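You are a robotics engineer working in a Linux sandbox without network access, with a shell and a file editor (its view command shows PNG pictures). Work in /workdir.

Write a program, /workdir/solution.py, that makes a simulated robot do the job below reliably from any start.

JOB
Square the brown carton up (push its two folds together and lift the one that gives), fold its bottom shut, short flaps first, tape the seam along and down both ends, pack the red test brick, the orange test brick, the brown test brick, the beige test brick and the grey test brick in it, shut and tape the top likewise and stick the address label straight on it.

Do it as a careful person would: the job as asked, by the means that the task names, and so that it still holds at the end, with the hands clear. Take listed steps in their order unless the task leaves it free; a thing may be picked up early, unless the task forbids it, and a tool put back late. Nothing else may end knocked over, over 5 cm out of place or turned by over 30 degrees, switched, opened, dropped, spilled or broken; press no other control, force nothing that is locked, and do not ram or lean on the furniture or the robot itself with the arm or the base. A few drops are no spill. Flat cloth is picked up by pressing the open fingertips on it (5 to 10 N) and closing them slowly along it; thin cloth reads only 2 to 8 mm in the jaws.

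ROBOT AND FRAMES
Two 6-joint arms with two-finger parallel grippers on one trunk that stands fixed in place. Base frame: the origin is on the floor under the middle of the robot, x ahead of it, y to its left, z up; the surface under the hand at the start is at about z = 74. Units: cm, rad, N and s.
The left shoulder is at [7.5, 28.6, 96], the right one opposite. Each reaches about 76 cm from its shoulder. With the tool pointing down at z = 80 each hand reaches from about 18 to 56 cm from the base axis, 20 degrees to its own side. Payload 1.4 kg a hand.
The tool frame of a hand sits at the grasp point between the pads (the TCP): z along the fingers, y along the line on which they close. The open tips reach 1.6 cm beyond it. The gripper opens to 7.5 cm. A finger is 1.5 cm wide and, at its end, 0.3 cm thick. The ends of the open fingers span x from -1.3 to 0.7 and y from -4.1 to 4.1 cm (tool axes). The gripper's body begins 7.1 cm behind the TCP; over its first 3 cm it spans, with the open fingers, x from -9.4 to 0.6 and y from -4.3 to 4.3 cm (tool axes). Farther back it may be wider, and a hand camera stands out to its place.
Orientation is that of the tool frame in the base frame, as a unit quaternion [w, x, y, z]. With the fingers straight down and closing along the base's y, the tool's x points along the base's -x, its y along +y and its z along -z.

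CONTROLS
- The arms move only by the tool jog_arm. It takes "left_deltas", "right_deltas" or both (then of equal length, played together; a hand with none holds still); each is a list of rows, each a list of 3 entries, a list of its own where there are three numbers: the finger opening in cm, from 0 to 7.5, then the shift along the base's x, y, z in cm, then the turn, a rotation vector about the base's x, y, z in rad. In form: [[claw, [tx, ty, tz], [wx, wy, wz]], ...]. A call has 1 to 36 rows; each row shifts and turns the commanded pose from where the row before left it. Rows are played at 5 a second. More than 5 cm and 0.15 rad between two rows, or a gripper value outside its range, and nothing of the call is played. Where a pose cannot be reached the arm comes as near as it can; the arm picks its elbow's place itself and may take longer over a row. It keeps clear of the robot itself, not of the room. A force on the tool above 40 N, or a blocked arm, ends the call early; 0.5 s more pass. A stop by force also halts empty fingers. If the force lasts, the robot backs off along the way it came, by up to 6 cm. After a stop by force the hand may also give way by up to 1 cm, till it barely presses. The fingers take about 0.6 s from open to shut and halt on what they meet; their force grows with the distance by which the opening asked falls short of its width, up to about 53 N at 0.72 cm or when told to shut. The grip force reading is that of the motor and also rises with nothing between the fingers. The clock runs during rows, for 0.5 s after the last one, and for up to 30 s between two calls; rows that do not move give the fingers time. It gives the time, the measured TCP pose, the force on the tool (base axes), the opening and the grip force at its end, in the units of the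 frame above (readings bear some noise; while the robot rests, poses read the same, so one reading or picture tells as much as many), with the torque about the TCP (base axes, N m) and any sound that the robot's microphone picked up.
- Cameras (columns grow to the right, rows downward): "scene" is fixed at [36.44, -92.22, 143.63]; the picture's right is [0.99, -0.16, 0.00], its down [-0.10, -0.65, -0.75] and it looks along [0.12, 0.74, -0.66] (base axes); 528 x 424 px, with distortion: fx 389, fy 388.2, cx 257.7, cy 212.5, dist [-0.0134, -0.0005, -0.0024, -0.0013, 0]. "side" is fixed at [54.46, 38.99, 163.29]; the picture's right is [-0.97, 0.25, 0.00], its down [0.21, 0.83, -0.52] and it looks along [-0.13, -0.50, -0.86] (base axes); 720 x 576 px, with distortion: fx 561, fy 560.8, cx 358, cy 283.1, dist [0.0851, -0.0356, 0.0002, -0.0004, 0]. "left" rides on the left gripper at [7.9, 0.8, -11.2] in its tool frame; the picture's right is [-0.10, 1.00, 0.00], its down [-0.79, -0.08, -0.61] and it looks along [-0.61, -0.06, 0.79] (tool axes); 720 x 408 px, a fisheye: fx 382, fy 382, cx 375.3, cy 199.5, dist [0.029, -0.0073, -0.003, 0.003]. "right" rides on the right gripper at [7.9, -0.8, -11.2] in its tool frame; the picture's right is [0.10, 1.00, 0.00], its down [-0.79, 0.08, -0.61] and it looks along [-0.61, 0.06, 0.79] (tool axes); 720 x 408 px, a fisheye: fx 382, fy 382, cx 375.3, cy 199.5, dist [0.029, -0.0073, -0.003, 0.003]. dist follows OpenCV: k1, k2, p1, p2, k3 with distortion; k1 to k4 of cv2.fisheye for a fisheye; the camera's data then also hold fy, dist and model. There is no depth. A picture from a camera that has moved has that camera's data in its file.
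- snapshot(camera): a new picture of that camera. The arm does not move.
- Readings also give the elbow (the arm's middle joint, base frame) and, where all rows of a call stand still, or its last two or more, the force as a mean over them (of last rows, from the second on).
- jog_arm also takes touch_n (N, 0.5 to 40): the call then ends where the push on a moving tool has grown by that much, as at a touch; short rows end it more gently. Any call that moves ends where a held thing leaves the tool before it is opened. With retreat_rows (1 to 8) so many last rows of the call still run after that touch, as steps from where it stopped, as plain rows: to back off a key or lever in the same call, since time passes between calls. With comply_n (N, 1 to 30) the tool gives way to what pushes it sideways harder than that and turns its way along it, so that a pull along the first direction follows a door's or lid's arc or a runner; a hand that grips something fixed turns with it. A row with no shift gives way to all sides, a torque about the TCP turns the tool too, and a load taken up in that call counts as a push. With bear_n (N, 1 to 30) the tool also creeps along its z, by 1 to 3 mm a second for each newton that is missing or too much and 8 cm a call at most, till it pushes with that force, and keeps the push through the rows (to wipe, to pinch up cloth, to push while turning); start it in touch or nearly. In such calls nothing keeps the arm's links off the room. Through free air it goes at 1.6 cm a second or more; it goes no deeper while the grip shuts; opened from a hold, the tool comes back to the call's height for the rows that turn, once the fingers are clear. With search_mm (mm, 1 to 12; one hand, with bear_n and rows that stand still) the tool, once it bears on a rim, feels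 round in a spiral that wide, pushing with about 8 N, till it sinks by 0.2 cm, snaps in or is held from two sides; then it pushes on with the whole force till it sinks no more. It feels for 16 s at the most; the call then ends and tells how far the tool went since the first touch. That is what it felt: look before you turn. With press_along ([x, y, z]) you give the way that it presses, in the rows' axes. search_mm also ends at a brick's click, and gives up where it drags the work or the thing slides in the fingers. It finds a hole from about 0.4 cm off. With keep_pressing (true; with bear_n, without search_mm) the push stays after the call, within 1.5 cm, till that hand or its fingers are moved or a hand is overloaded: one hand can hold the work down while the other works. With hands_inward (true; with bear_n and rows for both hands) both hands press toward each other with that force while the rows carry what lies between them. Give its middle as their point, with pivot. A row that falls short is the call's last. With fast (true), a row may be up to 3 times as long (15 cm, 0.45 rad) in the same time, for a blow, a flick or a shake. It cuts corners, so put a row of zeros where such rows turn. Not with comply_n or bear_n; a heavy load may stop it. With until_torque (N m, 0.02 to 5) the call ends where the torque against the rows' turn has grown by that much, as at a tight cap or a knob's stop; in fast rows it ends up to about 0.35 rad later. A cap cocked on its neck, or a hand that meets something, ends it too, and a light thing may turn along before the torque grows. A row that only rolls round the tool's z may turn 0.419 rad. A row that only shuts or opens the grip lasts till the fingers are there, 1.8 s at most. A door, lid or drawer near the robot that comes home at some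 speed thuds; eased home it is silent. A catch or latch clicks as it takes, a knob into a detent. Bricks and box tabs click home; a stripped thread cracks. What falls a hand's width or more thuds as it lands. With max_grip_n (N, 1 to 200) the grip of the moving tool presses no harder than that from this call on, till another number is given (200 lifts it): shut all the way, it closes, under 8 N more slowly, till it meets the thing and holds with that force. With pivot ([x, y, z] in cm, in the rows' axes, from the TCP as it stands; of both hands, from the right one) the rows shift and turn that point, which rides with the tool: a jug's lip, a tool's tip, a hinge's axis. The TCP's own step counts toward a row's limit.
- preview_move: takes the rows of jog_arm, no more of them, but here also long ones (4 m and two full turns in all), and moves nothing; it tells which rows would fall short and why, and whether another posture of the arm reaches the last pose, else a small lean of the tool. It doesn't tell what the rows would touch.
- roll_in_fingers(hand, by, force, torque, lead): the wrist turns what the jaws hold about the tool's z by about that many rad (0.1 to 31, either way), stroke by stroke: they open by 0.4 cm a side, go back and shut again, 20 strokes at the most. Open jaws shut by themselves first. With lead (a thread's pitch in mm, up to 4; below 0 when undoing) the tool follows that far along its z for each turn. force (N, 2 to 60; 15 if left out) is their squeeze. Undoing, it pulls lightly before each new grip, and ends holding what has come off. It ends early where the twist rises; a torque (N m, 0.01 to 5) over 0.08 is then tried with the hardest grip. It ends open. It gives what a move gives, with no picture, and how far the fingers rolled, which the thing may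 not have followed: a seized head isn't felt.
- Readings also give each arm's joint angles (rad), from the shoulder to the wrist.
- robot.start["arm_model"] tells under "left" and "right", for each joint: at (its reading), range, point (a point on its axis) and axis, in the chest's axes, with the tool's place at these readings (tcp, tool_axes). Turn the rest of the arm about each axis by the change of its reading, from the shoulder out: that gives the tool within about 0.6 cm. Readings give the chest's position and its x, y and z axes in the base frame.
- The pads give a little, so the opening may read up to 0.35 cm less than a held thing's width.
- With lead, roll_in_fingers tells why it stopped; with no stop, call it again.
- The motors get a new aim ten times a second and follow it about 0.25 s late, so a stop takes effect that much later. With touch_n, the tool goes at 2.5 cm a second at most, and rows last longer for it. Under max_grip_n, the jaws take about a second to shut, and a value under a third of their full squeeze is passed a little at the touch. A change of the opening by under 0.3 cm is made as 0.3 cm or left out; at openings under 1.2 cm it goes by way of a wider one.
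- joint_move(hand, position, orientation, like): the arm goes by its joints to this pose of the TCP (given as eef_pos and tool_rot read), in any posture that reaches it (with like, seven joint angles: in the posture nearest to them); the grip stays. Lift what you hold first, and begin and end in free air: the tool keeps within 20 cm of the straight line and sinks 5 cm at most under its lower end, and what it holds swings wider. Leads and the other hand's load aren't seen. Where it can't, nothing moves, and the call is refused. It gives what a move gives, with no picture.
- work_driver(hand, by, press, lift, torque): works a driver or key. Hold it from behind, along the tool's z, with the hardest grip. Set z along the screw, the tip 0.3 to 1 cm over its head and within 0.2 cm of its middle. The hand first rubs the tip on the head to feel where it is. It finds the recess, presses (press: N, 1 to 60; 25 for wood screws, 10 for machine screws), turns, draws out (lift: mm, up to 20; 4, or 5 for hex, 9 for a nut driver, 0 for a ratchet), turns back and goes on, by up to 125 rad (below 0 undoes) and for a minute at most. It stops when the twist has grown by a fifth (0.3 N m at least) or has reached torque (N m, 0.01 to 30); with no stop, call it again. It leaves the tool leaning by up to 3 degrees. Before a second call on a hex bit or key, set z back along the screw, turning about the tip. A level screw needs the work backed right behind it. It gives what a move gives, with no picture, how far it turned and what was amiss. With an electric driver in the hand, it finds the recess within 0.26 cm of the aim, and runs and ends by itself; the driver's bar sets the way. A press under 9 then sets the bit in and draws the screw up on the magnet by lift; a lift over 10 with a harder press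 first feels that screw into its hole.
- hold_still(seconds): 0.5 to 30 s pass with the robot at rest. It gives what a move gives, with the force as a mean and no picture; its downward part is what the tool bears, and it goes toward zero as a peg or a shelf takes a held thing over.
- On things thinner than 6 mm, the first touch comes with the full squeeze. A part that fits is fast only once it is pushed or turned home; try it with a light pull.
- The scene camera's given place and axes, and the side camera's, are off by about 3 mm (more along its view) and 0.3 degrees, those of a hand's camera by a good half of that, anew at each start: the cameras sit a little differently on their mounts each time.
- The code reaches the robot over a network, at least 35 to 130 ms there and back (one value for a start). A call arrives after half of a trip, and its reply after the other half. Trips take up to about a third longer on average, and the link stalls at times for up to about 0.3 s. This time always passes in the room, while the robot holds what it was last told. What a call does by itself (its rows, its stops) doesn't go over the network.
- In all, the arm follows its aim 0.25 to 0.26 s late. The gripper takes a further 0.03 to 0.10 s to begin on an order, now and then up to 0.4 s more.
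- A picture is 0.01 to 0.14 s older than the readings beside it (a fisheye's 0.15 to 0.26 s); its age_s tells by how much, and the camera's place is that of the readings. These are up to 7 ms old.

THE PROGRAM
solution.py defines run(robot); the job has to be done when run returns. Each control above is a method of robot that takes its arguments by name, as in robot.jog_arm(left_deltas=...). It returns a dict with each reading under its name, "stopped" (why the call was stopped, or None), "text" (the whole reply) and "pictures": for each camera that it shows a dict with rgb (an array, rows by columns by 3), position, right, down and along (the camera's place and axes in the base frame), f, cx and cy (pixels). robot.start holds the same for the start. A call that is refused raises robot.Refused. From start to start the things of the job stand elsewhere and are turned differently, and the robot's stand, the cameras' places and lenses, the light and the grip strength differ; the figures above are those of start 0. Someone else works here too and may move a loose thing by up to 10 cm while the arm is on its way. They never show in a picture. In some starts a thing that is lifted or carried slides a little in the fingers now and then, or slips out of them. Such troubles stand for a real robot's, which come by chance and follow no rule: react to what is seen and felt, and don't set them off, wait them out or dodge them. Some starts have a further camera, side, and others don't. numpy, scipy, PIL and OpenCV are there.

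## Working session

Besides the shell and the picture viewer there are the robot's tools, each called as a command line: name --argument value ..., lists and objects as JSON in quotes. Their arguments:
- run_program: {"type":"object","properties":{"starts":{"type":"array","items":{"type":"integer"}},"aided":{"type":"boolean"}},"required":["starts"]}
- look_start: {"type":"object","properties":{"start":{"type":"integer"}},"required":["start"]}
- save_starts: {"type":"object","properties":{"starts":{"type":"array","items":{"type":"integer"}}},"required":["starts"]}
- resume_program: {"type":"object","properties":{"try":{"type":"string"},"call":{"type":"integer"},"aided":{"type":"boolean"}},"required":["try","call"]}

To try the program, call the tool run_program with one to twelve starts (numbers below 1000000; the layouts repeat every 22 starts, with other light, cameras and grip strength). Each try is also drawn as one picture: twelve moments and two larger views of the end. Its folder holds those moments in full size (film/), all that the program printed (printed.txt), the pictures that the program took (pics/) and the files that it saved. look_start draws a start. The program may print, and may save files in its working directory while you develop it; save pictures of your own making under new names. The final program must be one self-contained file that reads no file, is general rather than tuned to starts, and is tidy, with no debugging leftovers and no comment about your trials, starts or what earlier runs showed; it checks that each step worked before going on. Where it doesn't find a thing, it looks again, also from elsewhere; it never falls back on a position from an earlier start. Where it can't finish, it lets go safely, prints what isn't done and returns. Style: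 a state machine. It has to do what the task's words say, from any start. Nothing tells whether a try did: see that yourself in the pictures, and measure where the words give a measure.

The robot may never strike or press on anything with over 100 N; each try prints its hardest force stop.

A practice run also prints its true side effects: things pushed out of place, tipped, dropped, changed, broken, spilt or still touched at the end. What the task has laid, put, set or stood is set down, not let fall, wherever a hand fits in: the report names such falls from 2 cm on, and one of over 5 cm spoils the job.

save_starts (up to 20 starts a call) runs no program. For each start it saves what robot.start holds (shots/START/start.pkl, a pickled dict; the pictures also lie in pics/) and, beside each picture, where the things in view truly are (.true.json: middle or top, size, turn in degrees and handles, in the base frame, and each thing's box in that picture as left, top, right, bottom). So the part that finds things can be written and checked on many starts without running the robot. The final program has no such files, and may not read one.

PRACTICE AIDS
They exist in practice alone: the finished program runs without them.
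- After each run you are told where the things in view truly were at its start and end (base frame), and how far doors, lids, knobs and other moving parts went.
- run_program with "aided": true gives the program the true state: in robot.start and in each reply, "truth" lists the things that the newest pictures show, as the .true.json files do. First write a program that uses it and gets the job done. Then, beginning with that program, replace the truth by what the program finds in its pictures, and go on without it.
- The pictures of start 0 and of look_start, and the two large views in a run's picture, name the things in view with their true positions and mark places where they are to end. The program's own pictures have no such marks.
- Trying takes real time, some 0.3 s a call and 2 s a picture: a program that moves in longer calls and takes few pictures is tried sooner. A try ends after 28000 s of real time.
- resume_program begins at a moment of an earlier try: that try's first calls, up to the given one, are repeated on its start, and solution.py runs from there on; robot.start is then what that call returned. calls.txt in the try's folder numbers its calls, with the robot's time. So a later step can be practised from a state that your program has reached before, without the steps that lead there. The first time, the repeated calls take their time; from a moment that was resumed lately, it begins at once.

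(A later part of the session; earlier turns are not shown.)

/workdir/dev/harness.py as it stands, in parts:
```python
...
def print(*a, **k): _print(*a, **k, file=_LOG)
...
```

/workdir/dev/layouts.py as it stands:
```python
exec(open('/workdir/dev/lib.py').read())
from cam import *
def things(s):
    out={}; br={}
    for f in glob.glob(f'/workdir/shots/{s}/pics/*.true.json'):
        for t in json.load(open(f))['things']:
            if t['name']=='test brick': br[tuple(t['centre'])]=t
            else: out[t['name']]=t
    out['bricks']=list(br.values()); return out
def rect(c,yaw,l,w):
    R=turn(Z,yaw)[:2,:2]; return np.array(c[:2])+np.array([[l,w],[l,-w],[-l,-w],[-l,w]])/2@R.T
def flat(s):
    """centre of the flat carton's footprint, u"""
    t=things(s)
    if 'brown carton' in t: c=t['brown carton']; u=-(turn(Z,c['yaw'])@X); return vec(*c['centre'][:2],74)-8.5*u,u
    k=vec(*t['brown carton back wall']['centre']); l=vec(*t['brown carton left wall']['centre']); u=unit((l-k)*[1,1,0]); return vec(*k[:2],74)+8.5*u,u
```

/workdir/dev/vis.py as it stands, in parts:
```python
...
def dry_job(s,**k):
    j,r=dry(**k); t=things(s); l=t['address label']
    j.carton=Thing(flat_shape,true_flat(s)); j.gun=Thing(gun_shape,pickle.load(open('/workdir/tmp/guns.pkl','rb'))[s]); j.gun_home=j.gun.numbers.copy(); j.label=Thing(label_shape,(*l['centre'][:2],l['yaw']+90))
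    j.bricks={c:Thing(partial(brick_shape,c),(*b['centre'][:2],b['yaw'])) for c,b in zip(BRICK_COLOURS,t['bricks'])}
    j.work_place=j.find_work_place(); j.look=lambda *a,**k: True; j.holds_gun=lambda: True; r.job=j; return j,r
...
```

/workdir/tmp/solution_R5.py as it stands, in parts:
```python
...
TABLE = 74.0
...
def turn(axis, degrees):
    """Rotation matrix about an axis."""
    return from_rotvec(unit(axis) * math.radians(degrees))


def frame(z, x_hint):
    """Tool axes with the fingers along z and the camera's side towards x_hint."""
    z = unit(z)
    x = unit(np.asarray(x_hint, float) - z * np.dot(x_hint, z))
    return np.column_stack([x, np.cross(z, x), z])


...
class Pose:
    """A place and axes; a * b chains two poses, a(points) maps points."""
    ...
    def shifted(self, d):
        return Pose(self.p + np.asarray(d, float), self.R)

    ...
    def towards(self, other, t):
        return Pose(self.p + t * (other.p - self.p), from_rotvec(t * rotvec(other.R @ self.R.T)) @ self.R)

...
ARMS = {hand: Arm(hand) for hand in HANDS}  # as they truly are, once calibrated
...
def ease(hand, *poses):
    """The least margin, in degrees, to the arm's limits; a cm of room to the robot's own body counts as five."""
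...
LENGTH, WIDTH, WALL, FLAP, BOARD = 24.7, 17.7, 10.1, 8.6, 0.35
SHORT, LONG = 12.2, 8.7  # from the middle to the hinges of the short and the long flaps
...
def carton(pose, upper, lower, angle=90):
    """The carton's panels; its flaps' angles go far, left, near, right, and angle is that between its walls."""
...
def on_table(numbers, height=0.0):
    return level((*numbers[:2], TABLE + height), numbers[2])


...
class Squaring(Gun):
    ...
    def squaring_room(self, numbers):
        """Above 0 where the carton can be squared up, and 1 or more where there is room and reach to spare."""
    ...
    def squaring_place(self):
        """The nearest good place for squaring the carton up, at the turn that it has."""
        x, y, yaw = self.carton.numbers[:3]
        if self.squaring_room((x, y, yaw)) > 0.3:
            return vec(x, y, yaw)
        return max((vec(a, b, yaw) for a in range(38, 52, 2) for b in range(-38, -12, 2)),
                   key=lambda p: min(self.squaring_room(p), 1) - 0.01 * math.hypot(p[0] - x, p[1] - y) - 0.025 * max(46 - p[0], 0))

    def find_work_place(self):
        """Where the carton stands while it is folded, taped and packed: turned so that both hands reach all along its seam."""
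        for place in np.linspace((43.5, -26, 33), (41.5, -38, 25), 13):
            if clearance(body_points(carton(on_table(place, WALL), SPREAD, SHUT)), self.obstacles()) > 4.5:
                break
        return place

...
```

```bash
cd /workdir && cat dev/x; cat dev/harness.py; cat tmp/full.py; cat src/e_job.py
```

```text
#!/bin/bash
# usage: dev/x [try call]... < experiment source
cd /workdir; mkdir -p exps; n=$(ls exps | wc -l); cat > exps/e$n.py
R="["; while [ -n "$1" ]; do R="$R(\"$1\", $2), "; shift 2; done; R="$R]"
(cat src/a_base.py src/b_rig.py $(ls src/[c-z]_*.py) dev/harness.py $(ls dev/common.py 2>/dev/null) exps/e$n.py; echo; echo "RESUME = $R") > solution.py; python3 -m py_compile solution.py && echo built e$n


# ---------------------------------------------------------------- dev harness
import pickle as _pk, os as _os, glob as _glob, time as _time, sys as _sys
np.set_printoptions(precision=2, suppress=True, linewidth=200)
_LOG = open('log.txt', 'w', buffering=1)
_print = print
def print(*a, **k): _print(*a, **k, file=_LOG)
_STD = ('time:', 'left_', 'right_', 'chest ', 'right joints', 'left joints', 'taken')


class Spy:
    def __init__(self, robot):
        self._r = robot; self.start = robot.start; self.Refused = robot.Refused; self.n = 0; self.truth = robot.start.get('truth'); self.verbose = True; self.hist = []; self.rig = None; self.extra = {}

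    def __getattr__(self, name):
        f = getattr(self._r, name)

        def call(**kw):
            self.flush()
            r = f(**kw)
            self.n += 1
            if r.get('truth') is not None: self.truth = r['truth']
            self.pending = self.n
            if name not in ('snapshot', 'preview_move'):
                notes = [l for l in r['text'].split('\n') if l.strip() and not l.startswith(_STD)]
                if self.verbose or notes or r['stopped']:
                    hs = [h for h in HANDS if h + '_deltas' in kw or kw.get('hand') == h] or HANDS
                    print('#%d t%.0f %s' % (self.n, r['time'], name[:3]), ' | '.join('%s p%s F%s w%.2f' % (h[0], np.round(r[h + '_eef_pos'], 1), np.round(r.get(h + '_mean force', r[h + '_wrist_force']), 0), r[h + '_grip_width']) for h in hs), ' // '.join(notes).replace('the force on the tool changed by as much as was asked','TOUCH').replace("; the commanded pose now lies on the row's line, as far along as the tool got",' (aim on line)')[:400])
            elif name == 'preview_move':
                print('#%d preview' % self.n, r['text'][:500])
            return r
        return call

    pending = None
    snap = staticmethod(lambda: None)

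    def flush(self):
        if self.pending and self.rig is not None:
            n = self.pending; self.pending = None; self.snap()
            self.saved[n] = _pk.dumps(dict(aim={h: (self.rig.aim[h].p, self.rig.aim[h].R) for h in HANDS}, sent={h: (self.rig.sent[h].p, self.rig.sent[h].R) for h in HANDS}, drag=self.rig.drag, claw=self.rig.claw, extra=self.extra, last={k: v for k, v in self.rig.last.items() if k not in ('pictures', 'truth', 'arm_model')}))

    def dump(self):
        self.flush()
        _pk.dump((self.model, self.saved), open('ckpt.pkl', 'wb'))


def boot(robot):
    spy = Spy(robot); spy.saved = {}
    global RESUME
    if isinstance(RESUME, list):
        def miss(r):
            last = _pk.loads(_pk.load(open('/workdir/runs/%s/ckpt.pkl' % r[0], 'rb'))[1][r[1]])['last']
            return sum(np.abs(np.array(last[k]) - robot.start[k]).sum() for k in ('left_eef_pos', 'right_eef_pos', 'time'))
        RESUME = min(RESUME, key=miss) if robot.start['time'] > 0 else None
    spy.which = RESUME
    if RESUME:
        spy.model, saved = _pk.load(open('/workdir/runs/%s/ckpt.pkl' % RESUME[0], 'rb'))
        spy.n = RESUME[1]; spy.saved = {k: v for k, v in saved.items() if k <= spy.n}
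        st = _pk.loads(saved[spy.n]); spy.extra = st['extra']
        rig = Rig(spy); rig.aim = {h: Pose(*st['aim'][h]) for h in HANDS}; rig.claw = st['claw']; rig.sent = {h: Pose(*st.get('sent', st['aim'])[h]) for h in HANDS}; rig.drag = st.get('drag', rig.drag)
        if 'left_eef_pos' not in rig.last: rig.last = st['last']
    else:
        spy.model = {k: robot.start[k] for k in ('arm_model', 'chest position')}
        rig = Rig(spy)
    spy.rig = rig
    return spy, rig


def T(spy, name):
    th = spy.truth['things'] if isinstance(spy.truth, dict) else spy.truth
    return [t for t in th if t['name'] == name]


def report(spy, tag='', cams=()):
    seen = {}
    for c in cams:
        spy.snapshot(camera=c)
        for t in (spy.truth['things'] if isinstance(spy.truth, dict) else spy.truth or []): seen[t['name']] = t
    if not cams:
        for t in (spy.truth['things'] if isinstance(spy.truth, dict) else spy.truth or []): seen[t['name']] = t
    out = []
    for n, t in sorted(seen.items()):
        if 'now' in t and abs(t['now']) > 2.5 and n.split()[2:] not in (['back', 'wall'], ['right', 'wall']): out.append('%s %.0f' % (''.join(w[0] if w != 'back' else 'k' for w in n.split()[2:]), t['now']))
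    for n in ('brown carton', 'red tape gun'):
        if n in seen: t = seen[n]; out.append('%s %s yaw %s tilt %s' % (n[-6:], t['centre'], t.get('yaw'), t.get('tilt')))
    print('   TRUE', tag, '; '.join(out))
    return seen


def run(robot):
    spy, rig = boot(robot)
    try:
        experiment(spy, rig)
    except Exception:
        import traceback; print('CRASH', '\n'.join(l[:200] for l in traceback.format_exc().split('\n') if not l.strip().startswith(('~', '^'))))
    finally:
        spy.dump()
def experiment(spy, rig):
    job = make_job(spy, rig); spy.stop.update(states=(), fails=6)
    state = job.work(); print('== END', state, '#%d' % spy.n)
    if state == 'done': job.leave()
    job.report(state)


def other(hand):
    return HANDS[hand == "left"]


def body_points(parts):
    """Spheres of no size along the edges of a thing's parts."""
    points = np.vstack([pose(prism.points[::2]) for pose, prism in parts])
    return np.c_[points, np.zeros(len(points))]


VIEWS = (  # poses of the left and the right hand from which their cameras cover the table
    (Pose((33, 24, 100), heading(-5, 72)), Pose((33, -52, 100), heading(-15, 75))),
    (Pose((42, 28, 98), frame((0.2, -0.2, -1), Y)), Pose((44, -28, 98), frame((0.25, 0, -1), Y))),
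    (Pose((42, 6, 98), frame((0.3, 0, -1), (-0.5, -1, 0))), Pose((38, -44, 97), heading(55, 62))),
    (Pose((40, 10, 97), heading(-72, 52)), Pose((28, -36, 97), heading(10, 52))),
)


REST = {"left": Pose((34, 20, 108), heading(-40, 40)), "right": Pose((28, -52, 108), heading(10, 40))}
ROOM = [Block(Pose((55, -20, TABLE - 5)), (66, 200, 10)), Block(Pose((83, 0, 90)), (20, 80, 40))]  # the table, the instruction card


class Bench:
    """What is known about the things on the table, and the ways of finding them."""

    def __init__(self, robot):
        self.robot, self.rig = robot, Rig(robot)
        self.eyes = Eyes(robot, self.rig)
        self.carton = self.gun = self.label = self.gun_grip = self.gun_home = self.work_place = None
        self.label_grip = self.label_along = self.brick_grip = self.errand = None
        self.bricks, self.packed = {}, {}  # the bricks on the table, and the rows of those in the carton
        self.upright = self.holding = False  # whether the carton's top is up, and whether the left hand holds its flaps shut
        self.seams = 0
        self.visits, self.failures, self.tries, self.broken_off = Counter(), Counter(), 0, None
        self.loads = {hand: [] for hand in HANDS}  # the parts of what each hand holds, in its own frame

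    def find_bricks(self, shots, stances=("flat",)):
        for colour in BRICK_COLOURS:
            if colour in self.bricks or colour in self.packed:
                continue
            spots, fits = self.eyes.spots(colour, shots, (22, 78, -25, 52), TABLE + 2.5, 4, 3), []
            for stance in stances:
                guesses = [Thing(partial(brick_shape, colour, stance=stance), (*spot, 0)) for spot in spots]
                found = self.eyes.best(guesses, shots, 3, 90, 0.75, self.carton.parts())
                if found and found.sure(20 * math.sqrt(len(shots))):
                    fits.append(found)
                    if found.sure(0, 0.88):
                        break
            if fits:
                self.bricks[colour] = max(fits, key=lambda fit: fit.matched ** 2 / fit.seen)

    def find_gun(self, shots, spin=60):
        spots = self.eyes.spots("plastic", shots, (28, 85, -92, -20), TABLE + 5.5, 5, 3)
        found = self.eyes.best([Thing(gun_shape, (*spot, 15)) for spot in spots], shots, 2.25, spin, 0.75, self.carton.parts())
        return found if found and found.sure(40) else None

    def find_label(self, shots):
        spots = self.eyes.spots("white", shots, (46, 76, -15, 35), TABLE + LABEL_HEIGHT, 6, 4)
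        found = self.eyes.best([Thing(label_shape, (*spot, 0)) for spot in spots], shots, 3, 50, 0.75)
        return found if found and found.sure(60, 0.7) else None

    def survey(self):
        """Looks at the table from several sides, finds everything and calibrates the arms on it."""
        rig, eyes = self.rig, self.eyes
        shots = [eyes.develop(name, picture) for name, picture in rig.last.get("pictures", {}).items() if name in eyes.errors]
        self.bricks = {}
        for left, right in VIEWS:
            lower = -2.0 * self.tries * Z
            rig.glide(left=left.shifted(lower), right=right.shifted(lower))
            rig.wait(0.5)
            shots += eyes.shoot("scene", *HANDS)
        fixed = [shot for shot in shots if shot.name not in HANDS]
        self.carton = eyes.best([Thing(flat_shape, (45, -17, 10))], fixed[-2:], 21, 32, 1.5)
        if not self.carton.sure(60):
            raise Setback("the carton was not found")
        self.find_bricks(fixed[:4])
        self.gun = self.find_gun(fixed[-2:])
        if not eyes.calibrate([t for t in (self.carton, self.gun, *self.bricks.values()) if t], shots):
            raise Setback("the hands' cameras could not be matched with the table")
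        self.bricks = {colour: thing for colour, thing in self.bricks.items() if thing.sure(150, 0.65)}
        self.find_bricks(shots)
        self.gun = self.gun if self.gun and self.gun.sure(150) else self.find_gun(shots)
        self.label = self.find_label(shots)
        if not self.gun or not self.label or len(self.bricks) < len(BRICK_COLOURS):
            raise Setback("not everything was found")

    def obstacles(self, *but):
        """Blocks for the bricks on the table, the label feeder and the label that sticks out of it."""
        feeder = on_table(self.label.numbers, FEEDER[2] / 2)
        bricks = blocks_of(thing.parts()[0] for colour, thing in self.bricks.items() if colour not in but)
        return [*bricks, Block(feeder * Pose(2.6 * X), FEEDER), Block(feeder, (11.4, 7.6, LABEL_HEIGHT))]

    def surroundings(self):
        """Blocks for all that a hand has to keep clear of."""
        gun = [] if self.gun_grip else blocks_of(self.gun.parts()[:2] + self.gun.parts()[3:])
        carried = {prism.colour for parts in self.loads.values() for _, prism in parts}
        return ROOM + self.obstacles(*carried) + gun + blocks_of(self.carton.parts())

    def balls(self, hand, pose, claw=None):
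        """Spheres that fill an arm and what it holds."""
        balls = arm_balls(hand, pose, self.rig.claw[hand] if claw is None else claw)
        if self.loads[hand]:
            balls = np.vstack([balls, body_points([(pose * place, prism) for place, prism in self.loads[hand]])])
        return balls

    def route(self, hand, goal, claw):
        """The plainest way to a pose that keeps a hand clear of the things and of the other arm."""
        rig, blocks, start = self.rig, self.surroundings(), self.rig.aim[hand]
        others = self.balls(other(hand), rig.aim[other(hand)])

        @lru_cache(maxsize=None)
        def room(a, b):
            poses = ARMS[hand].swing(a, b)
            sweep = [self.balls(hand, pose, claw) for pose in poses]
            from_other_arm = min(apart(balls, others) for balls in sweep[::-2])
            return min(clearance(np.vstack(sweep), blocks), from_other_arm - 2, 0.8 * ease(hand, *poses[::-2]) + 1)

        leaving, arriving = ([[], *([end.shifted(rise * Z)] for rise in (6, 13, 20)), [(end * Pose(-7 * Z)).shifted(4 * Z)]] for end in (start, goal))
        routes = [a + via + b + [goal] for via in ([], [REST[hand]]) for a in leaving for b in arriving]
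        enough, best = min(3.2 if self.loads[hand] else 2.5, room(goal, goal) - 0.2), (-np.inf, None)
        for route in sorted(routes, key=len):
            gap = min(room(a, b) for a, b in zip([start] + route, route))
            if gap > best[0] + 0.2:
                best = (gap, route)
            if gap >= enough:
                break
        self.note("travel %s %.1f via %d" % (hand, best[0], len(best[1]) - 1), quiet=best[0] >= 1.5)
        if best[0] < min(0, room(start, start), room(goal, goal)) - 2 - self.tries:
            raise Setback(f"the {hand} arm has no clear way", "seek_carton" if self.visits["slide_carton"] else None)
        return best[1]

    def travel(self, hand, goal, claw=None):
        """Takes a hand to a pose; where the arm falls short on the way, it goes on from there by a new route."""
        rig = self.rig
        claw = rig.claw[hand] if claw is None else claw
        for _ in range(3):
            if rig.glide(claws={hand: claw}, **{hand: self.route(hand, goal, claw)}):
                return
            if NOMINAL[hand].margin(rig.reading(hand)) < 0.3:
                rig.unwind(hand)
            elif not rig.last["stopped"]:
                rig.catch_up(hand, rig.pose(hand))
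            if rig.aim[hand].gap(ARMS[hand].nearest(goal))[0] < 2:
                return
            if rig.last["stopped"]:
                break
        raise Setback(f"the {hand} arm did not get through")

    def look(self, thing, *cameras, count=40, **options):
        """Fits a thing to new pictures from the cameras named, and if they don't show it, from all cameras."""
        shots = self.eyes.shoot(*cameras)
        if self.eyes.refind(thing, shots, count, **options):
            return True
        shots += self.eyes.shoot(*(name for name in self.eyes.errors if name not in cameras))
        return self.eyes.refind(thing, shots, count, **options)

    def approach(self, hand, thing, hover, claw, cameras=None, **options):
        """Takes a hand to its pose by a thing, hover(), and follows the thing if it is seen to lie elsewhere."""
        for _ in range(4):
            pose = hover()
            self.travel(hand, pose, claw)
            self.rig.settle(**{hand: pose})
            if not self.look(thing, *(cameras or [hand]), **options):
                return False
            distance, angle = pose.gap(hover())
            if distance < 1.5 and angle < 8:
                return True
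        return False
```

```bash
cd /workdir && python3 - <<'EOF'
from PIL import Image, ImageDraw
import glob
d='runs/084_start324/'
names=['109_scene','135_scene','153_scene','174_scene','180_scene','200_scene']
ims=[Image.open(d+'pics/%s.png'%n).convert('RGB') for n in names]+[Image.open(f).convert('RGB') for f in sorted(glob.glob(d+'film/*317*'))]
names+=['317']
for n in ['175_left','176_right']:
    ims.append(Image.open(d+'pics/%s.png'%n).convert('RGB')); names.append(n)
W,H=560,440
s=Image.new('RGB',(W*3,H*3))
for i,(n,im) in enumerate(zip(names,ims)):
    im=im.copy(); im.thumbnail((W,H)); ImageDraw.Draw(im).text((5,5),n,fill='yellow'); s.paste(im,(i%3*W,i//3*H))
s.save('tmp/s.png')
EOF
cat dev/common.py | sed -n 1,140p
```

```text
_T0 = _time.time()


def go(spy, rig, state='survey', until=(), fails=4):
    job = make_job(spy, rig); spy.stop.update(states=until, fails=fails); print('== END', job.work(state), '#%d' % spy.n); return job


def freeze(o):
    if isinstance(o, Pose): return ('@pose', o.p.copy(), o.R.copy())
    if isinstance(o, Thing): return ('@thing', freeze({k: (v.copy() if isinstance(v, np.ndarray) else v) for k, v in o.__dict__.items()}))
    if isinstance(o, partial): return ('@partial', freeze(o.func), freeze(list(o.args)), dict(o.keywords))
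    if callable(o): return ('@f', o.__name__)
    if isinstance(o, Counter): return Counter(o)
    if isinstance(o, dict): return {k: freeze(v) for k, v in o.items()}
    if isinstance(o, list): return [freeze(v) for v in o]
    if isinstance(o, tuple): return ('@tuple', [freeze(v) for v in o])
    if isinstance(o, Prism): return ('@prism', dict(o.__dict__))
    if isinstance(o, Block): return ('@block', freeze(o.pose), o.half * 2)
    return o


def thaw(o):
    if isinstance(o, tuple) and o and isinstance(o[0], str):
        if o[0] == '@pose': return Pose(o[1], o[2])
        if o[0] == '@thing': t = Thing.__new__(Thing); t.__dict__.update(thaw(o[1])); return t
        if o[0] == '@partial': return partial(thaw(o[1]), *thaw(o[2]), **(o[3] if len(o) > 3 else {}))
        if o[0] == '@tuple': return tuple(thaw(v) for v in o[1])
        if o[0] == '@block': return Block(thaw(o[1]), o[2])
        if o[0] == '@prism': p = Prism.__new__(Prism); p.__dict__.update(o[1]); return p
        if o[0] == '@f': return globals()[o[1]]
    if isinstance(o, Counter): return o
    if isinstance(o, dict): return {k: thaw(v) for k, v in o.items()}
    if isinstance(o, list): return [thaw(v) for v in o]
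    return o


def make_job(spy, rig):
    spy.verbose = False
    if not hasattr(rig, 'heard'): rig.heard = Counter()
    job = Job.__new__(Job); job.robot, job.rig = spy, rig; job.eyes = eyes = Eyes.__new__(Eyes); eyes.robot, eyes.rig = spy, rig
    if 'job' in spy.extra:
        job.__dict__.update(packed={}, holding=False, seams=0); job.__dict__.update(thaw(spy.extra['job'])); job.__dict__.setdefault('work_place', job.label and job.find_work_place()); eyes.fixed, eyes.errors, eyes.tints = spy.extra['eyes']
        for h in HANDS: ARMS[h].calibrate(spy.extra['arms'][h])
    else:
        Job.__init__(job, spy); job.rig = job.eyes.rig = rig; eyes = job.eyes; eyes.fixed = ['scene']; eyes.errors.pop('side', None); spy.extra['arms'] = {h: np.zeros(9) for h in HANDS}
    cal = rig.calibrate
    def calibrate(h, e): spy.extra['arms'][h] = np.array(e); cal(h, e); print('   cal', h, np.round(e, 1))
    rig.calibrate = calibrate
    def snap(): spy.extra['job'] = freeze({k: v for k, v in job.__dict__.items() if k not in ('robot', 'rig', 'eyes', 'note', 'look')}); spy.extra['eyes'] = (eyes.fixed, eyes.errors, eyes.tints)
    spy.snap = snap
    job_stop = spy.stop = {'states': (), 'fails': 4}
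    def note(tag, cams=(), quiet=False, plain=False, state=None, roller=False):
        if state: return state in spy.stop['states'] or sum(job.failures.values()) - spy.fails0 >= spy.stop['fails']
        if plain: return print(tag, 'from #%d' % spy.n, 'real %.0f cpu %.0f' % (_time.time() - _T0, _time.process_time()))
        if roller: return true_roller(spy, job, tag, cams)
        if not quiet: report(spy, '#%d %s' % (spy.n, tag), cams)
    job.note = note; spy.fails0 = sum(job.failures.values())
    develop = eyes.develop
    def dev(name, pic):
        shot = develop(name, pic); shot.n = spy.n; return shot
    eyes.develop = dev
    refind = eyes.refind
    def ref(thing, shots, *a, **k):
        b = thing.numbers.copy(); ok = refind(thing, shots, *a, **k)
        print('   look', [(s.n, s.name) for s in shots], getattr(thing.shape, 'args', None) or thing.shape.__name__, ok, '%d/%d' % (thing.matched, thing.seen), thing.numbers.round(1), 'moved', (thing.numbers - b).round(1)[:3]); return ok
    eyes.refind = ref
    return job


def steps(spy, job, *names):
    for n in names:
        for job.tries in range(3):
            print('== %s from #%d t%.0f' % (n, spy.n, job.rig.last['time']))
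            try:
                getattr(job, n)(); break
            except Setback as e:
                print('   SETBACK', e, e.state)
                if e.state or job.tries == 2: return False
    print('== done #%d' % spy.n); return True


def show(spy, name):
    for t in T(spy, name): print('   ', {k: v for k, v in t.items() if k not in ('box',)})


def true_box(spy, job):
    t = T(spy, 'brown carton')
    if not t: return job.box
    t = t[0]; out = unit(vec(*(job.box.p[:2] - t['centre'][:2]), 0)); yaw = t['yaw'] + 90
    if turn(Z, yaw)[:, 0] @ out < 0: yaw += 180
    own = yaw + wrap(yaw_of(job.box) - yaw + 90, 180) * 0 + (0 if abs(wrap(yaw - yaw_of(job.box))) < 90 else 180)
    return level(vec(*t['centre'][:2], job.box.p[2]) + 8.675 * turn(Z, yaw)[:, 0], own)


def true_roller(spy, job, tag, cams):
    F = job.box.R.T @ np.array(job.rig.last.get('right_mean force', job.rig.last['right_wrist_force'])); n = spy.n
    for c in cams: spy.snapshot(camera=c)
    G = job.rig.pose('right') * job.gun_grip.inv(); g = T(spy, 'red tape gun'); txt = ''
    box = true_box(spy, job); d = job.box.inv() * box
    if g and 'handles' in g[0]:
        c, h = vec(*g[0]['centre']), vec(*g[0]['handles'][0]); a, b = unit(G.R @ (vec(-13.97, 4.87, 0) - vec(-23.4, 3.3, 0))), unit(c - h)
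        R = from_rotvec(np.cross(a, b)) @ G.R; t = box.inv() * Pose(c - R @ vec(-13.97, 4.87, 0), R)
        txt = 'true %s h %.0f axis %s' % (t.p.round(1), math.degrees(math.atan2(-t.R[2, 0], -t.R[1, 0])), t.R[1:, 2].round(2))
    print('   #%d' % n, tag, txt, 'F', F.round(), 'box', d.p[:2].round(1), '%.0f' % yaw_of(d), 'left', box.inv()(job.rig.pose('left')(TIP)).round(1))
```

View /workdir/tmp/s.png

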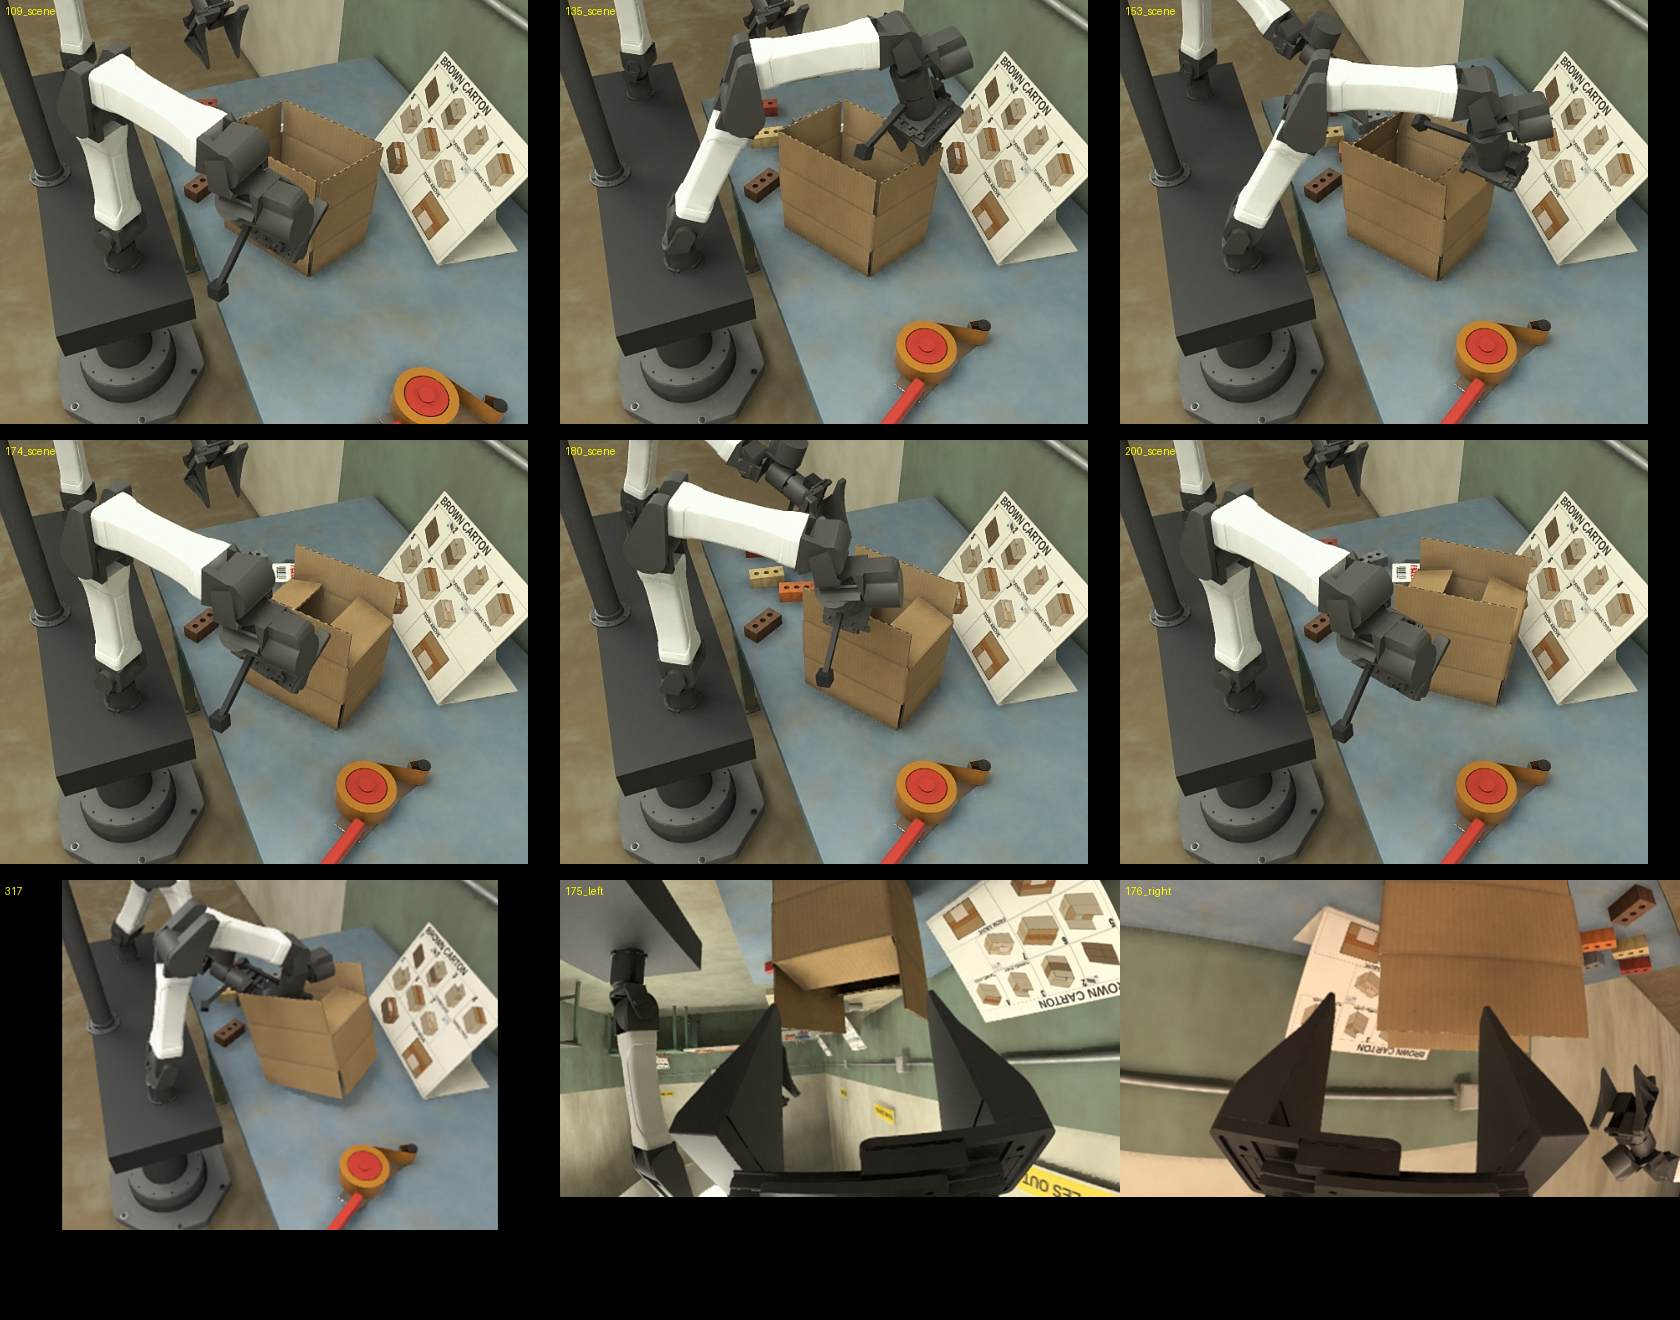

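```bash
cd /workdir && cat tmp/t95.py; ls dev; cat dev/lib.py 2>/dev/null | head -40; sed -n 1,200p src/c_clear.py
```

```text
exec(open('/workdir/dev/vis.py').read())
def parts(j,n):
    place=on_table(n); folded=body_points(tube_shape((*n[:3],FOLD_LIMIT))); hand=arm_balls('left',at_left_fold(place,gap=1.5),0)
    room=clearance(np.vstack([folded,hand]),j.obstacles())
    el=[ARMS['right'].solve(at_right_fold(place,*s))[0][2] for s in ((OPEN,8,0,0,1,7),(0,2,0,0,1.2),(OPEN,20,0,0,1))]
    return 'room %.1f elbows %s left %.0f x %.1f merit %.2f'%(room,np.round(el),ARMS['left'].margin(at_left_fold(place,1,push=15,down=10)),place((0,12,0))[0],j.squaring_room(n))
for s in range(22):
    j,r=dry_job(s); p=j.squaring_place(); print(s,np.round(j.carton.numbers),'->',np.round(p),parts(j,p))
j,r=dry_job(16)
for x in (38,40,42,44):
    for y in (-26,-28,-30,-32,-34): print(x,y,parts(j,vec(x,y,13.3)))
cam.py
coll.py
common.py
crop.py
dry.py
final
harness.py
ident.py
kin.py
l
layouts.py
lib.py
lint
o
ol
sheet.py
st
vis.py
x
import sys,pickle,glob,json
sys.path.insert(0,'/workdir/dev')
for _f in sorted(glob.glob('/workdir/src/*.py')): exec(open(_f).read())
np.set_printoptions(precision=2, suppress=True, linewidth=200)
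def scatter(x,y,c=None,title='',size=(300,400)):
    H,W=size; im=np.full((H,W,3),255,np.uint8); x=np.array(x); y=np.array(y)
    x0,x1,y0,y1=min(x.min(),0),max(x.max(),0),min(y.min(),0),max(y.max(),0)
    f=lambda a,b:(int(15+(a-x0)/(x1-x0+1e-9)*(W-30)),int(H-15-(b-y0)/(y1-y0+1e-9)*(H-40)))
    cv2.line(im,f(x0,0),f(x1,0),(180,180,180)); cv2.line(im,f(0,y0),f(0,y1),(180,180,180))
    for i in range(len(x)): cv2.circle(im,f(x[i],y[i]),2,(0,0,220) if c is not None and c[i] else (200,0,0),-1)
    cv2.putText(im,'%s x %.1f..%.1f y %.1f..%.1f'%(title,x0,x1,y0,y1),(4,14),0,.45,(0,0,0)); cv2.rectangle(im,(0,0),(W-1,H-1),(0,0,0)); return im


class Block:
    """An upright or tilted box that the hands keep clear of."""

    def __init__(self, pose, size):
        self.pose, self.half = pose, np.asarray(size, float) / 2

    def distance(self, points):
        q = np.abs(self.pose.inv()(points)) - self.half
        return np.linalg.norm(np.maximum(q, 0), axis=-1) + np.minimum(q.max(-1), 0)


def blocks_of(parts):
    """A block round each of a thing's parts."""
    return [Block(pose * Pose((prism.corners.min(0) + prism.corners.max(0)) / 2), np.ptp(prism.corners, axis=0)) for pose, prism in parts]


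@lru_cache(maxsize=64)
def finger_balls(opening):
    """Spheres (x, y, z, radius) in the tool frame that fill the two wedge-shaped fingers."""
    balls = []
    for t in np.linspace(0, 1, 9):
        r = 0.15 + 1.2 * t
        for x in np.linspace(0.7 - r, -1.3 - 8.1 * t + r, 2 + int(4 * t)):
            balls += [(x, side * (opening / 2 + r), 1.45 - 8.4 * t, r) for side in (1, -1)]
    return np.array(balls)


def arm_balls(hand, pose, opening):
    """Spheres in the base frame that fill the fingers, the hand, its camera, the wrist and the forearm."""
    arm = ARMS[hand]
    own = [(x, y, -8.6, 1.6) for x in (-7.9, -5.6, -3.2, -0.9) for y in (-2.8, 0, 2.8)]
    own += [(-4.4, 0, z, 3.1) for z in (-11.5, -14)]
    own += [(x, -0.1 * arm.sign * x, -11.8, 0.7) for x in np.linspace(0, 7, 6)] + [(8.6, -0.8 * arm.sign, -12.1, 2.0)]
    balls = np.vstack([finger_balls(opening), own])
    balls[:, :3] = pose(balls[:, :3])
    _, axes, at = arm.chain(arm.solve(pose)[0])
    up, fore = -arm.sign * axes[4], unit(turn(axes[2], arm.FORE_TILT) @ (at[3] - at[2]))
    rest = [(*at[4], 3.6), (*(at[4] + 4 * up), 3.4), (*(at[4] + 7.5 * up), 3.0), (*at[3], 4.0)]
    rest += [(*(at[3] - t * fore), 3.2) for t in np.linspace(4, 24, 6)]
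    rest += [(*(at[1] + t * (at[2] - at[1])), 4.2) for t in np.linspace(0, 1, 7)]
    return np.vstack([balls, rest])


def clearance(balls, blocks):
    """The least gap between spheres and blocks."""
    return min(((block.distance(balls[:, :3]) - balls[:, 3]).min() for block in blocks), default=np.inf)


def apart(balls, others):
    """The least gap between two sets of spheres."""
    return (np.linalg.norm(balls[:, None, :3] - others[:, :3], axis=2) - balls[:, 3:] - others[:, 3]).min()


PLATE = Block(Pose((3.5, 0, 87)), (27, 88, 5))  # the arms' own mounting plate


def ease(hand, *poses):
    """The least margin, in degrees, to the arm's limits; a cm of room to the robot's own body counts as five."""
    worst = ARMS[hand].margin(*poses)
    for pose in poses:
        balls = arm_balls(hand, pose, 3)
        worst = min(worst, 5 * min(apart(balls[:-13], balls[-7:]), clearance(balls[:-7], [PLATE]) - 1))
    return worst
```

```bash
cd /workdir && cat > tmp/t96.py <<'EOF'
exec(open('/workdir/dev/vis.py').read())
def tipways(j,n,depth=WALL/2+FLAP,bend=16):
    landing = on_table(j.find_work_place()) * Pose((2 - WIDTH / 2, 0, 0))
    def path(side, skew, along, dip):
        shear = -8.5 * math.cos(math.radians(n[3]))
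        start, poses = on_table(n) * Pose((depth, shear, 0)), []
        for part, angle, bent, lift in ((0, 0, -dip, 0), (0.1, 20, -dip / 2, 2), (0.6, 40, -8, 2.5), (1, 55, -7, 2),(1, 68, 0.1 * bend, 0.3), (1, 80, 0.6 * bend, -0.6), (1, 90, bend, -0.7)):
            walls = start.towards(landing, part).shifted(lift * Z) * Pose(R=turn(Y, angle)) * Pose((-depth, 0, WIDTH / 2))
            flap = walls * Pose((-WALL / 2, 0, LONG), turn(Y, -bent))
            poses.append(flap * Pose((-6.4, along + shear, 0), turn(Z, skew) @ frame(X, side * Y)))
        lv = poses[0].shifted((TABLE + WIDTH + 0.2 - poses[0].p[2]) * Z)
        return [lv * Pose(-5 * Z), lv, *poses]
    def merit(way):
        skew, along, dip = way[1:]; poses = path(*way)
        margin = ARMS["right"].margin(*poses)
        margin = ease("right", *poses[:4]) if margin > 5 else margin
        return min(margin, 11) - abs(skew) / 12 - abs(along) / 3 - dip / 6
    way = max(((side, side * skew, side * along, dip) for side in (1, -1) for skew in (12, 0, -15, -30) for along in (-2, 1.5, 5) for dip in (15, 22, 29)), key=merit)
    return way, merit(way), ease('right',*path(*way)[:4]), path(*way)
if __name__=='__main__':
  for s in range(22):
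    j,r=dry_job(s); p=j.squaring_place(); w,m,e,P=tipways(j,(*p,82)); print(s,np.round(j.carton.numbers),'->',np.round(p),'room %.2f'%j.squaring_room(p),w,'%.1f ease %.1f'%(m,e),P[0].p)
  j,r=dry_job(5)
  print(tipways(j,(39.9,-30.7,-10,78))[:3])
  for yaw in (0,-10):
   for x in (38,40,42,44,46,48):
    print(yaw,x,' '.join('%5.2f/%3.0f'%(j.squaring_room((x,y,yaw)),tipways(j,(x,y,yaw,82))[2]) for y in (-26,-28,-30,-32,-34,-36,-38)))
EOF
time python3 tmp/t96.py
```

```text
0 [ 47. -28.  29.] -> [ 42. -30.  29.] room -0.09 (1, 0, -2, 15) 7.8 ease 12.4 [ 30.07 -41.61  93.19]
1 [52. -6.  0.] -> [ 46. -16.   0.] room 1.06 (-1, -12, 2, 15) 6.8 ease 12.1 [ 30.04 -15.33  93.17]
2 [ 40. -18.   3.] -> [ 46. -28.   3.] room 1.38 (1, 12, 1.5, 29) 3.5 ease 9.8 [ 31.2  -30.68  94.27]
3 [ 51. -19.   5.] -> [ 50. -28.   5.] room 1.20 (1, 0, -2, 29) 5.5 ease 13.6 [ 35.42 -33.66  94.32]
4 [ 47. -12.   0.] -> [ 46. -20.   0.] room 1.42 (-1, -12, 2, 15) 6.8 ease 12.1 [ 30.04 -19.33  93.17]
5 [ 52. -26.   0.] -> [ 40. -36.   0.] room 1.10 (1, 0, -2, 29) 4.6 ease 10.1 [ 24.98 -40.37  94.32]
6 [ 52. -23.  -2.] -> [ 46. -30.  -2.] room 1.36 (-1, -12, 2, 29) 3.3 ease 9.8 [ 31.11 -28.81  94.27]
7 [ 50. -11.   6.] -> [ 48. -20.   6.] room 1.11 (-1, -12, 2, 22) 5.7 ease 12.4 [ 32.5  -20.95  93.73]
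8 [ 47. -12.   0.] -> [ 46. -20.   0.] room 1.20 (-1, -12, 2, 15) 6.8 ease 12.1 [ 30.04 -19.33  93.17]
9 [ 50. -13.  -2.] -> [ 48. -22.  -2.] room 1.01 (-1, -12, 2, 15) 6.8 ease 13.6 [ 32.08 -20.77  93.17]
10 [ 52. -12.   0.] -> [ 50. -22.   0.] room 0.99 (-1, -12, 2, 15) 6.8 ease 11.7 [ 34.04 -21.33  93.17]
11 [ 47. -17.  10.] -> [ 47. -17.  10.] room 0.34 (-1, -12, 2, 22) 5.7 ease 12.4 [ 32.   -19.13  93.73]
12 [ 39. -24.   2.] -> [ 46. -32.   2.] room 1.31 (1, 0, -2, 29) 5.5 ease 12.2 [ 31.14 -36.89  94.32]
13 [ 51. -16.  -2.] -> [ 50. -26.  -2.] room 1.10 (-1, -12, 2, 22) 5.7 ease 13.2 [ 34.51 -24.79  93.73]
14 [ 48. -13.  14.] -> [ 48. -20.  14.] room 1.07 (1, 0, -2, 29) 5.5 ease 11.2 [ 34.48 -27.87  94.32]
15 [ 37. -17.   5.] -> [ 46. -26.   5.] room 1.41 (1, 12, 1.5, 29) 3.0 ease 9.3 [ 31.3  -29.2   94.27]
16 [ 45. -23.  13.] -> [ 42. -32.  13.] room 1.08 (1, 0, -2, 22) 5.9 ease 10.2 [ 27.76 -39.77  93.77]
17 [ 48. -14.  19.] -> [ 48. -20.  19.] room 1.10 (1, 12, 1.5, 22) 5.8 ease 12.3 [ 33.95 -26.85  93.73]
18 [ 47. -14.  -4.] -> [ 46. -22.  -4.] room 1.09 (-1, -12, 2, 15) 6.8 ease 13.4 [ 30.13 -20.21  93.17]
19 [ 52. -23.  -5.] -> [ 46. -30.  -5.] room 0.96 (-1, -12, 2, 29) 4.5 ease 12.5 [ 31.19 -28.03  94.27]
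20 [39. -8. 22.] -> [ 46. -14.  22.] room 1.06 (1, 0, -2, 29) 5.3 ease 10.8 [ 33.71 -23.67  94.32]
21 [44. -9. 16.] -> [ 46. -14.  16.] room 1.31 (-1, -12, 2, 22) 4.9 ease 10.2 [ 30.9  -17.63  93.73]
((1, 0, -2, 29), np.float64(-6.500283007225647), np.float64(-1.2346828112260955))
0 38 -1.03/ -8 -0.59/  0 -0.15/  3  0.19/ -8  0.73/ -4  1.00/-11  1.00/ -5
0 40 -0.96/ -1 -0.75/  1 -0.47/  3  0.08/  5  0.67/  9  1.10/ 10  0.42/ 11
0 42 -1.15/  0 -0.93/  2 -0.56/  4  0.01/  6  0.61/  9  0.70/ 13 -0.43/ 11
0 44 -1.26/  2 -1.00/  4 -0.59/  6 -0.03/  8  0.54/ 11 -0.20/ 14 -1.30/ 12
0 46 -1.39/  5 -1.02/  6 -0.52/  8  0.01/ 10 -0.07/ 13 -1.13/ 11 -2.20/ 14
0 48 -1.39/  6 -0.95/  8 -0.49/ 10 -0.05/ 12 -1.07/ 15 -2.09/ 11 -3.14/ 14
-10 38 -0.92/-14 -0.76/-18 -0.42/-14  0.18/ -2  0.71/  1  0.69/  3 -0.46/  5
-10 40 -1.22/ -7 -0.93/-10 -0.53/ -8  0.01/ -1  0.54/  1 -0.25/  3 -1.34/  6
-10 42 -1.31/  1 -1.10/ -1 -0.60/ -0 -0.04/ -0 -0.12/  1 -1.18/  4 -2.25/  7
-10 44 -1.39/  1 -1.03/  3 -0.53/  1 -0.11/  1 -1.12/  3 -2.14/  5 -3.19/  8
-10 46 -1.39/  3 -0.96/  5 -0.49/  4 -1.17/  4 -2.14/  5 -3.13/  7 -4.15/ 10
-10 48 -1.38/  6 -0.89/  8 -1.32/  6 -2.23/  7 -3.18/  7 -4.14/  9 -5.13/ 11
real	0m53.007s
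user	0m52.863s
sys	0m0.133s
```

```bash
cd /workdir && python3 - <<'EOF'
from PIL import Image, ImageDraw
import glob
d='runs/084_start313/'
fs=[f for f in sorted(glob.glob(d+'pics/*scene.png')) if 20<int(f.split('/')[-1][:3])<112]+sorted(glob.glob(d+'pics/097_left.png'))
print([f.split('/')[-1] for f in sorted(glob.glob(d+'pics/*.png'))])
W,H=528,424
s=Image.new('RGB',(W*3,H*((len(fs)+2)//3)))
for i,f in enumerate(fs):
    im=Image.open(f).convert('RGB'); im.thumbnail((W,H)); ImageDraw.Draw(im).text((5,5),f.split('/')[-1],fill='yellow'); s.paste(im,(i%3*W,i//3*H))
s.save('tmp/s.png')
EOF
```

```text
['000_left.png', '000_right.png', '000_scene.png', '000_side.png', '003_scene.png', '004_left.png', '005_right.png', '009_scene.png', '010_left.png', '011_right.png', '015_scene.png', '016_left.png', '017_right.png', '021_scene.png', '022_left.png', '023_right.png', '026_right.png', '037_right.png', '041_right.png', '046_right.png', '047_scene.png', '050_right.png', '056_right.png', '057_scene.png', '062_left.png', '063_right.png', '082_left.png', '083_right.png', '097_left.png', '098_scene.png', '108_left.png', '109_scene.png', '120_left.png', '121_scene.png', '131_left.png', '132_scene.png', '142_left.png', '143_scene.png', '153_left.png', '154_scene.png', '164_left.png', '165_scene.png']
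```

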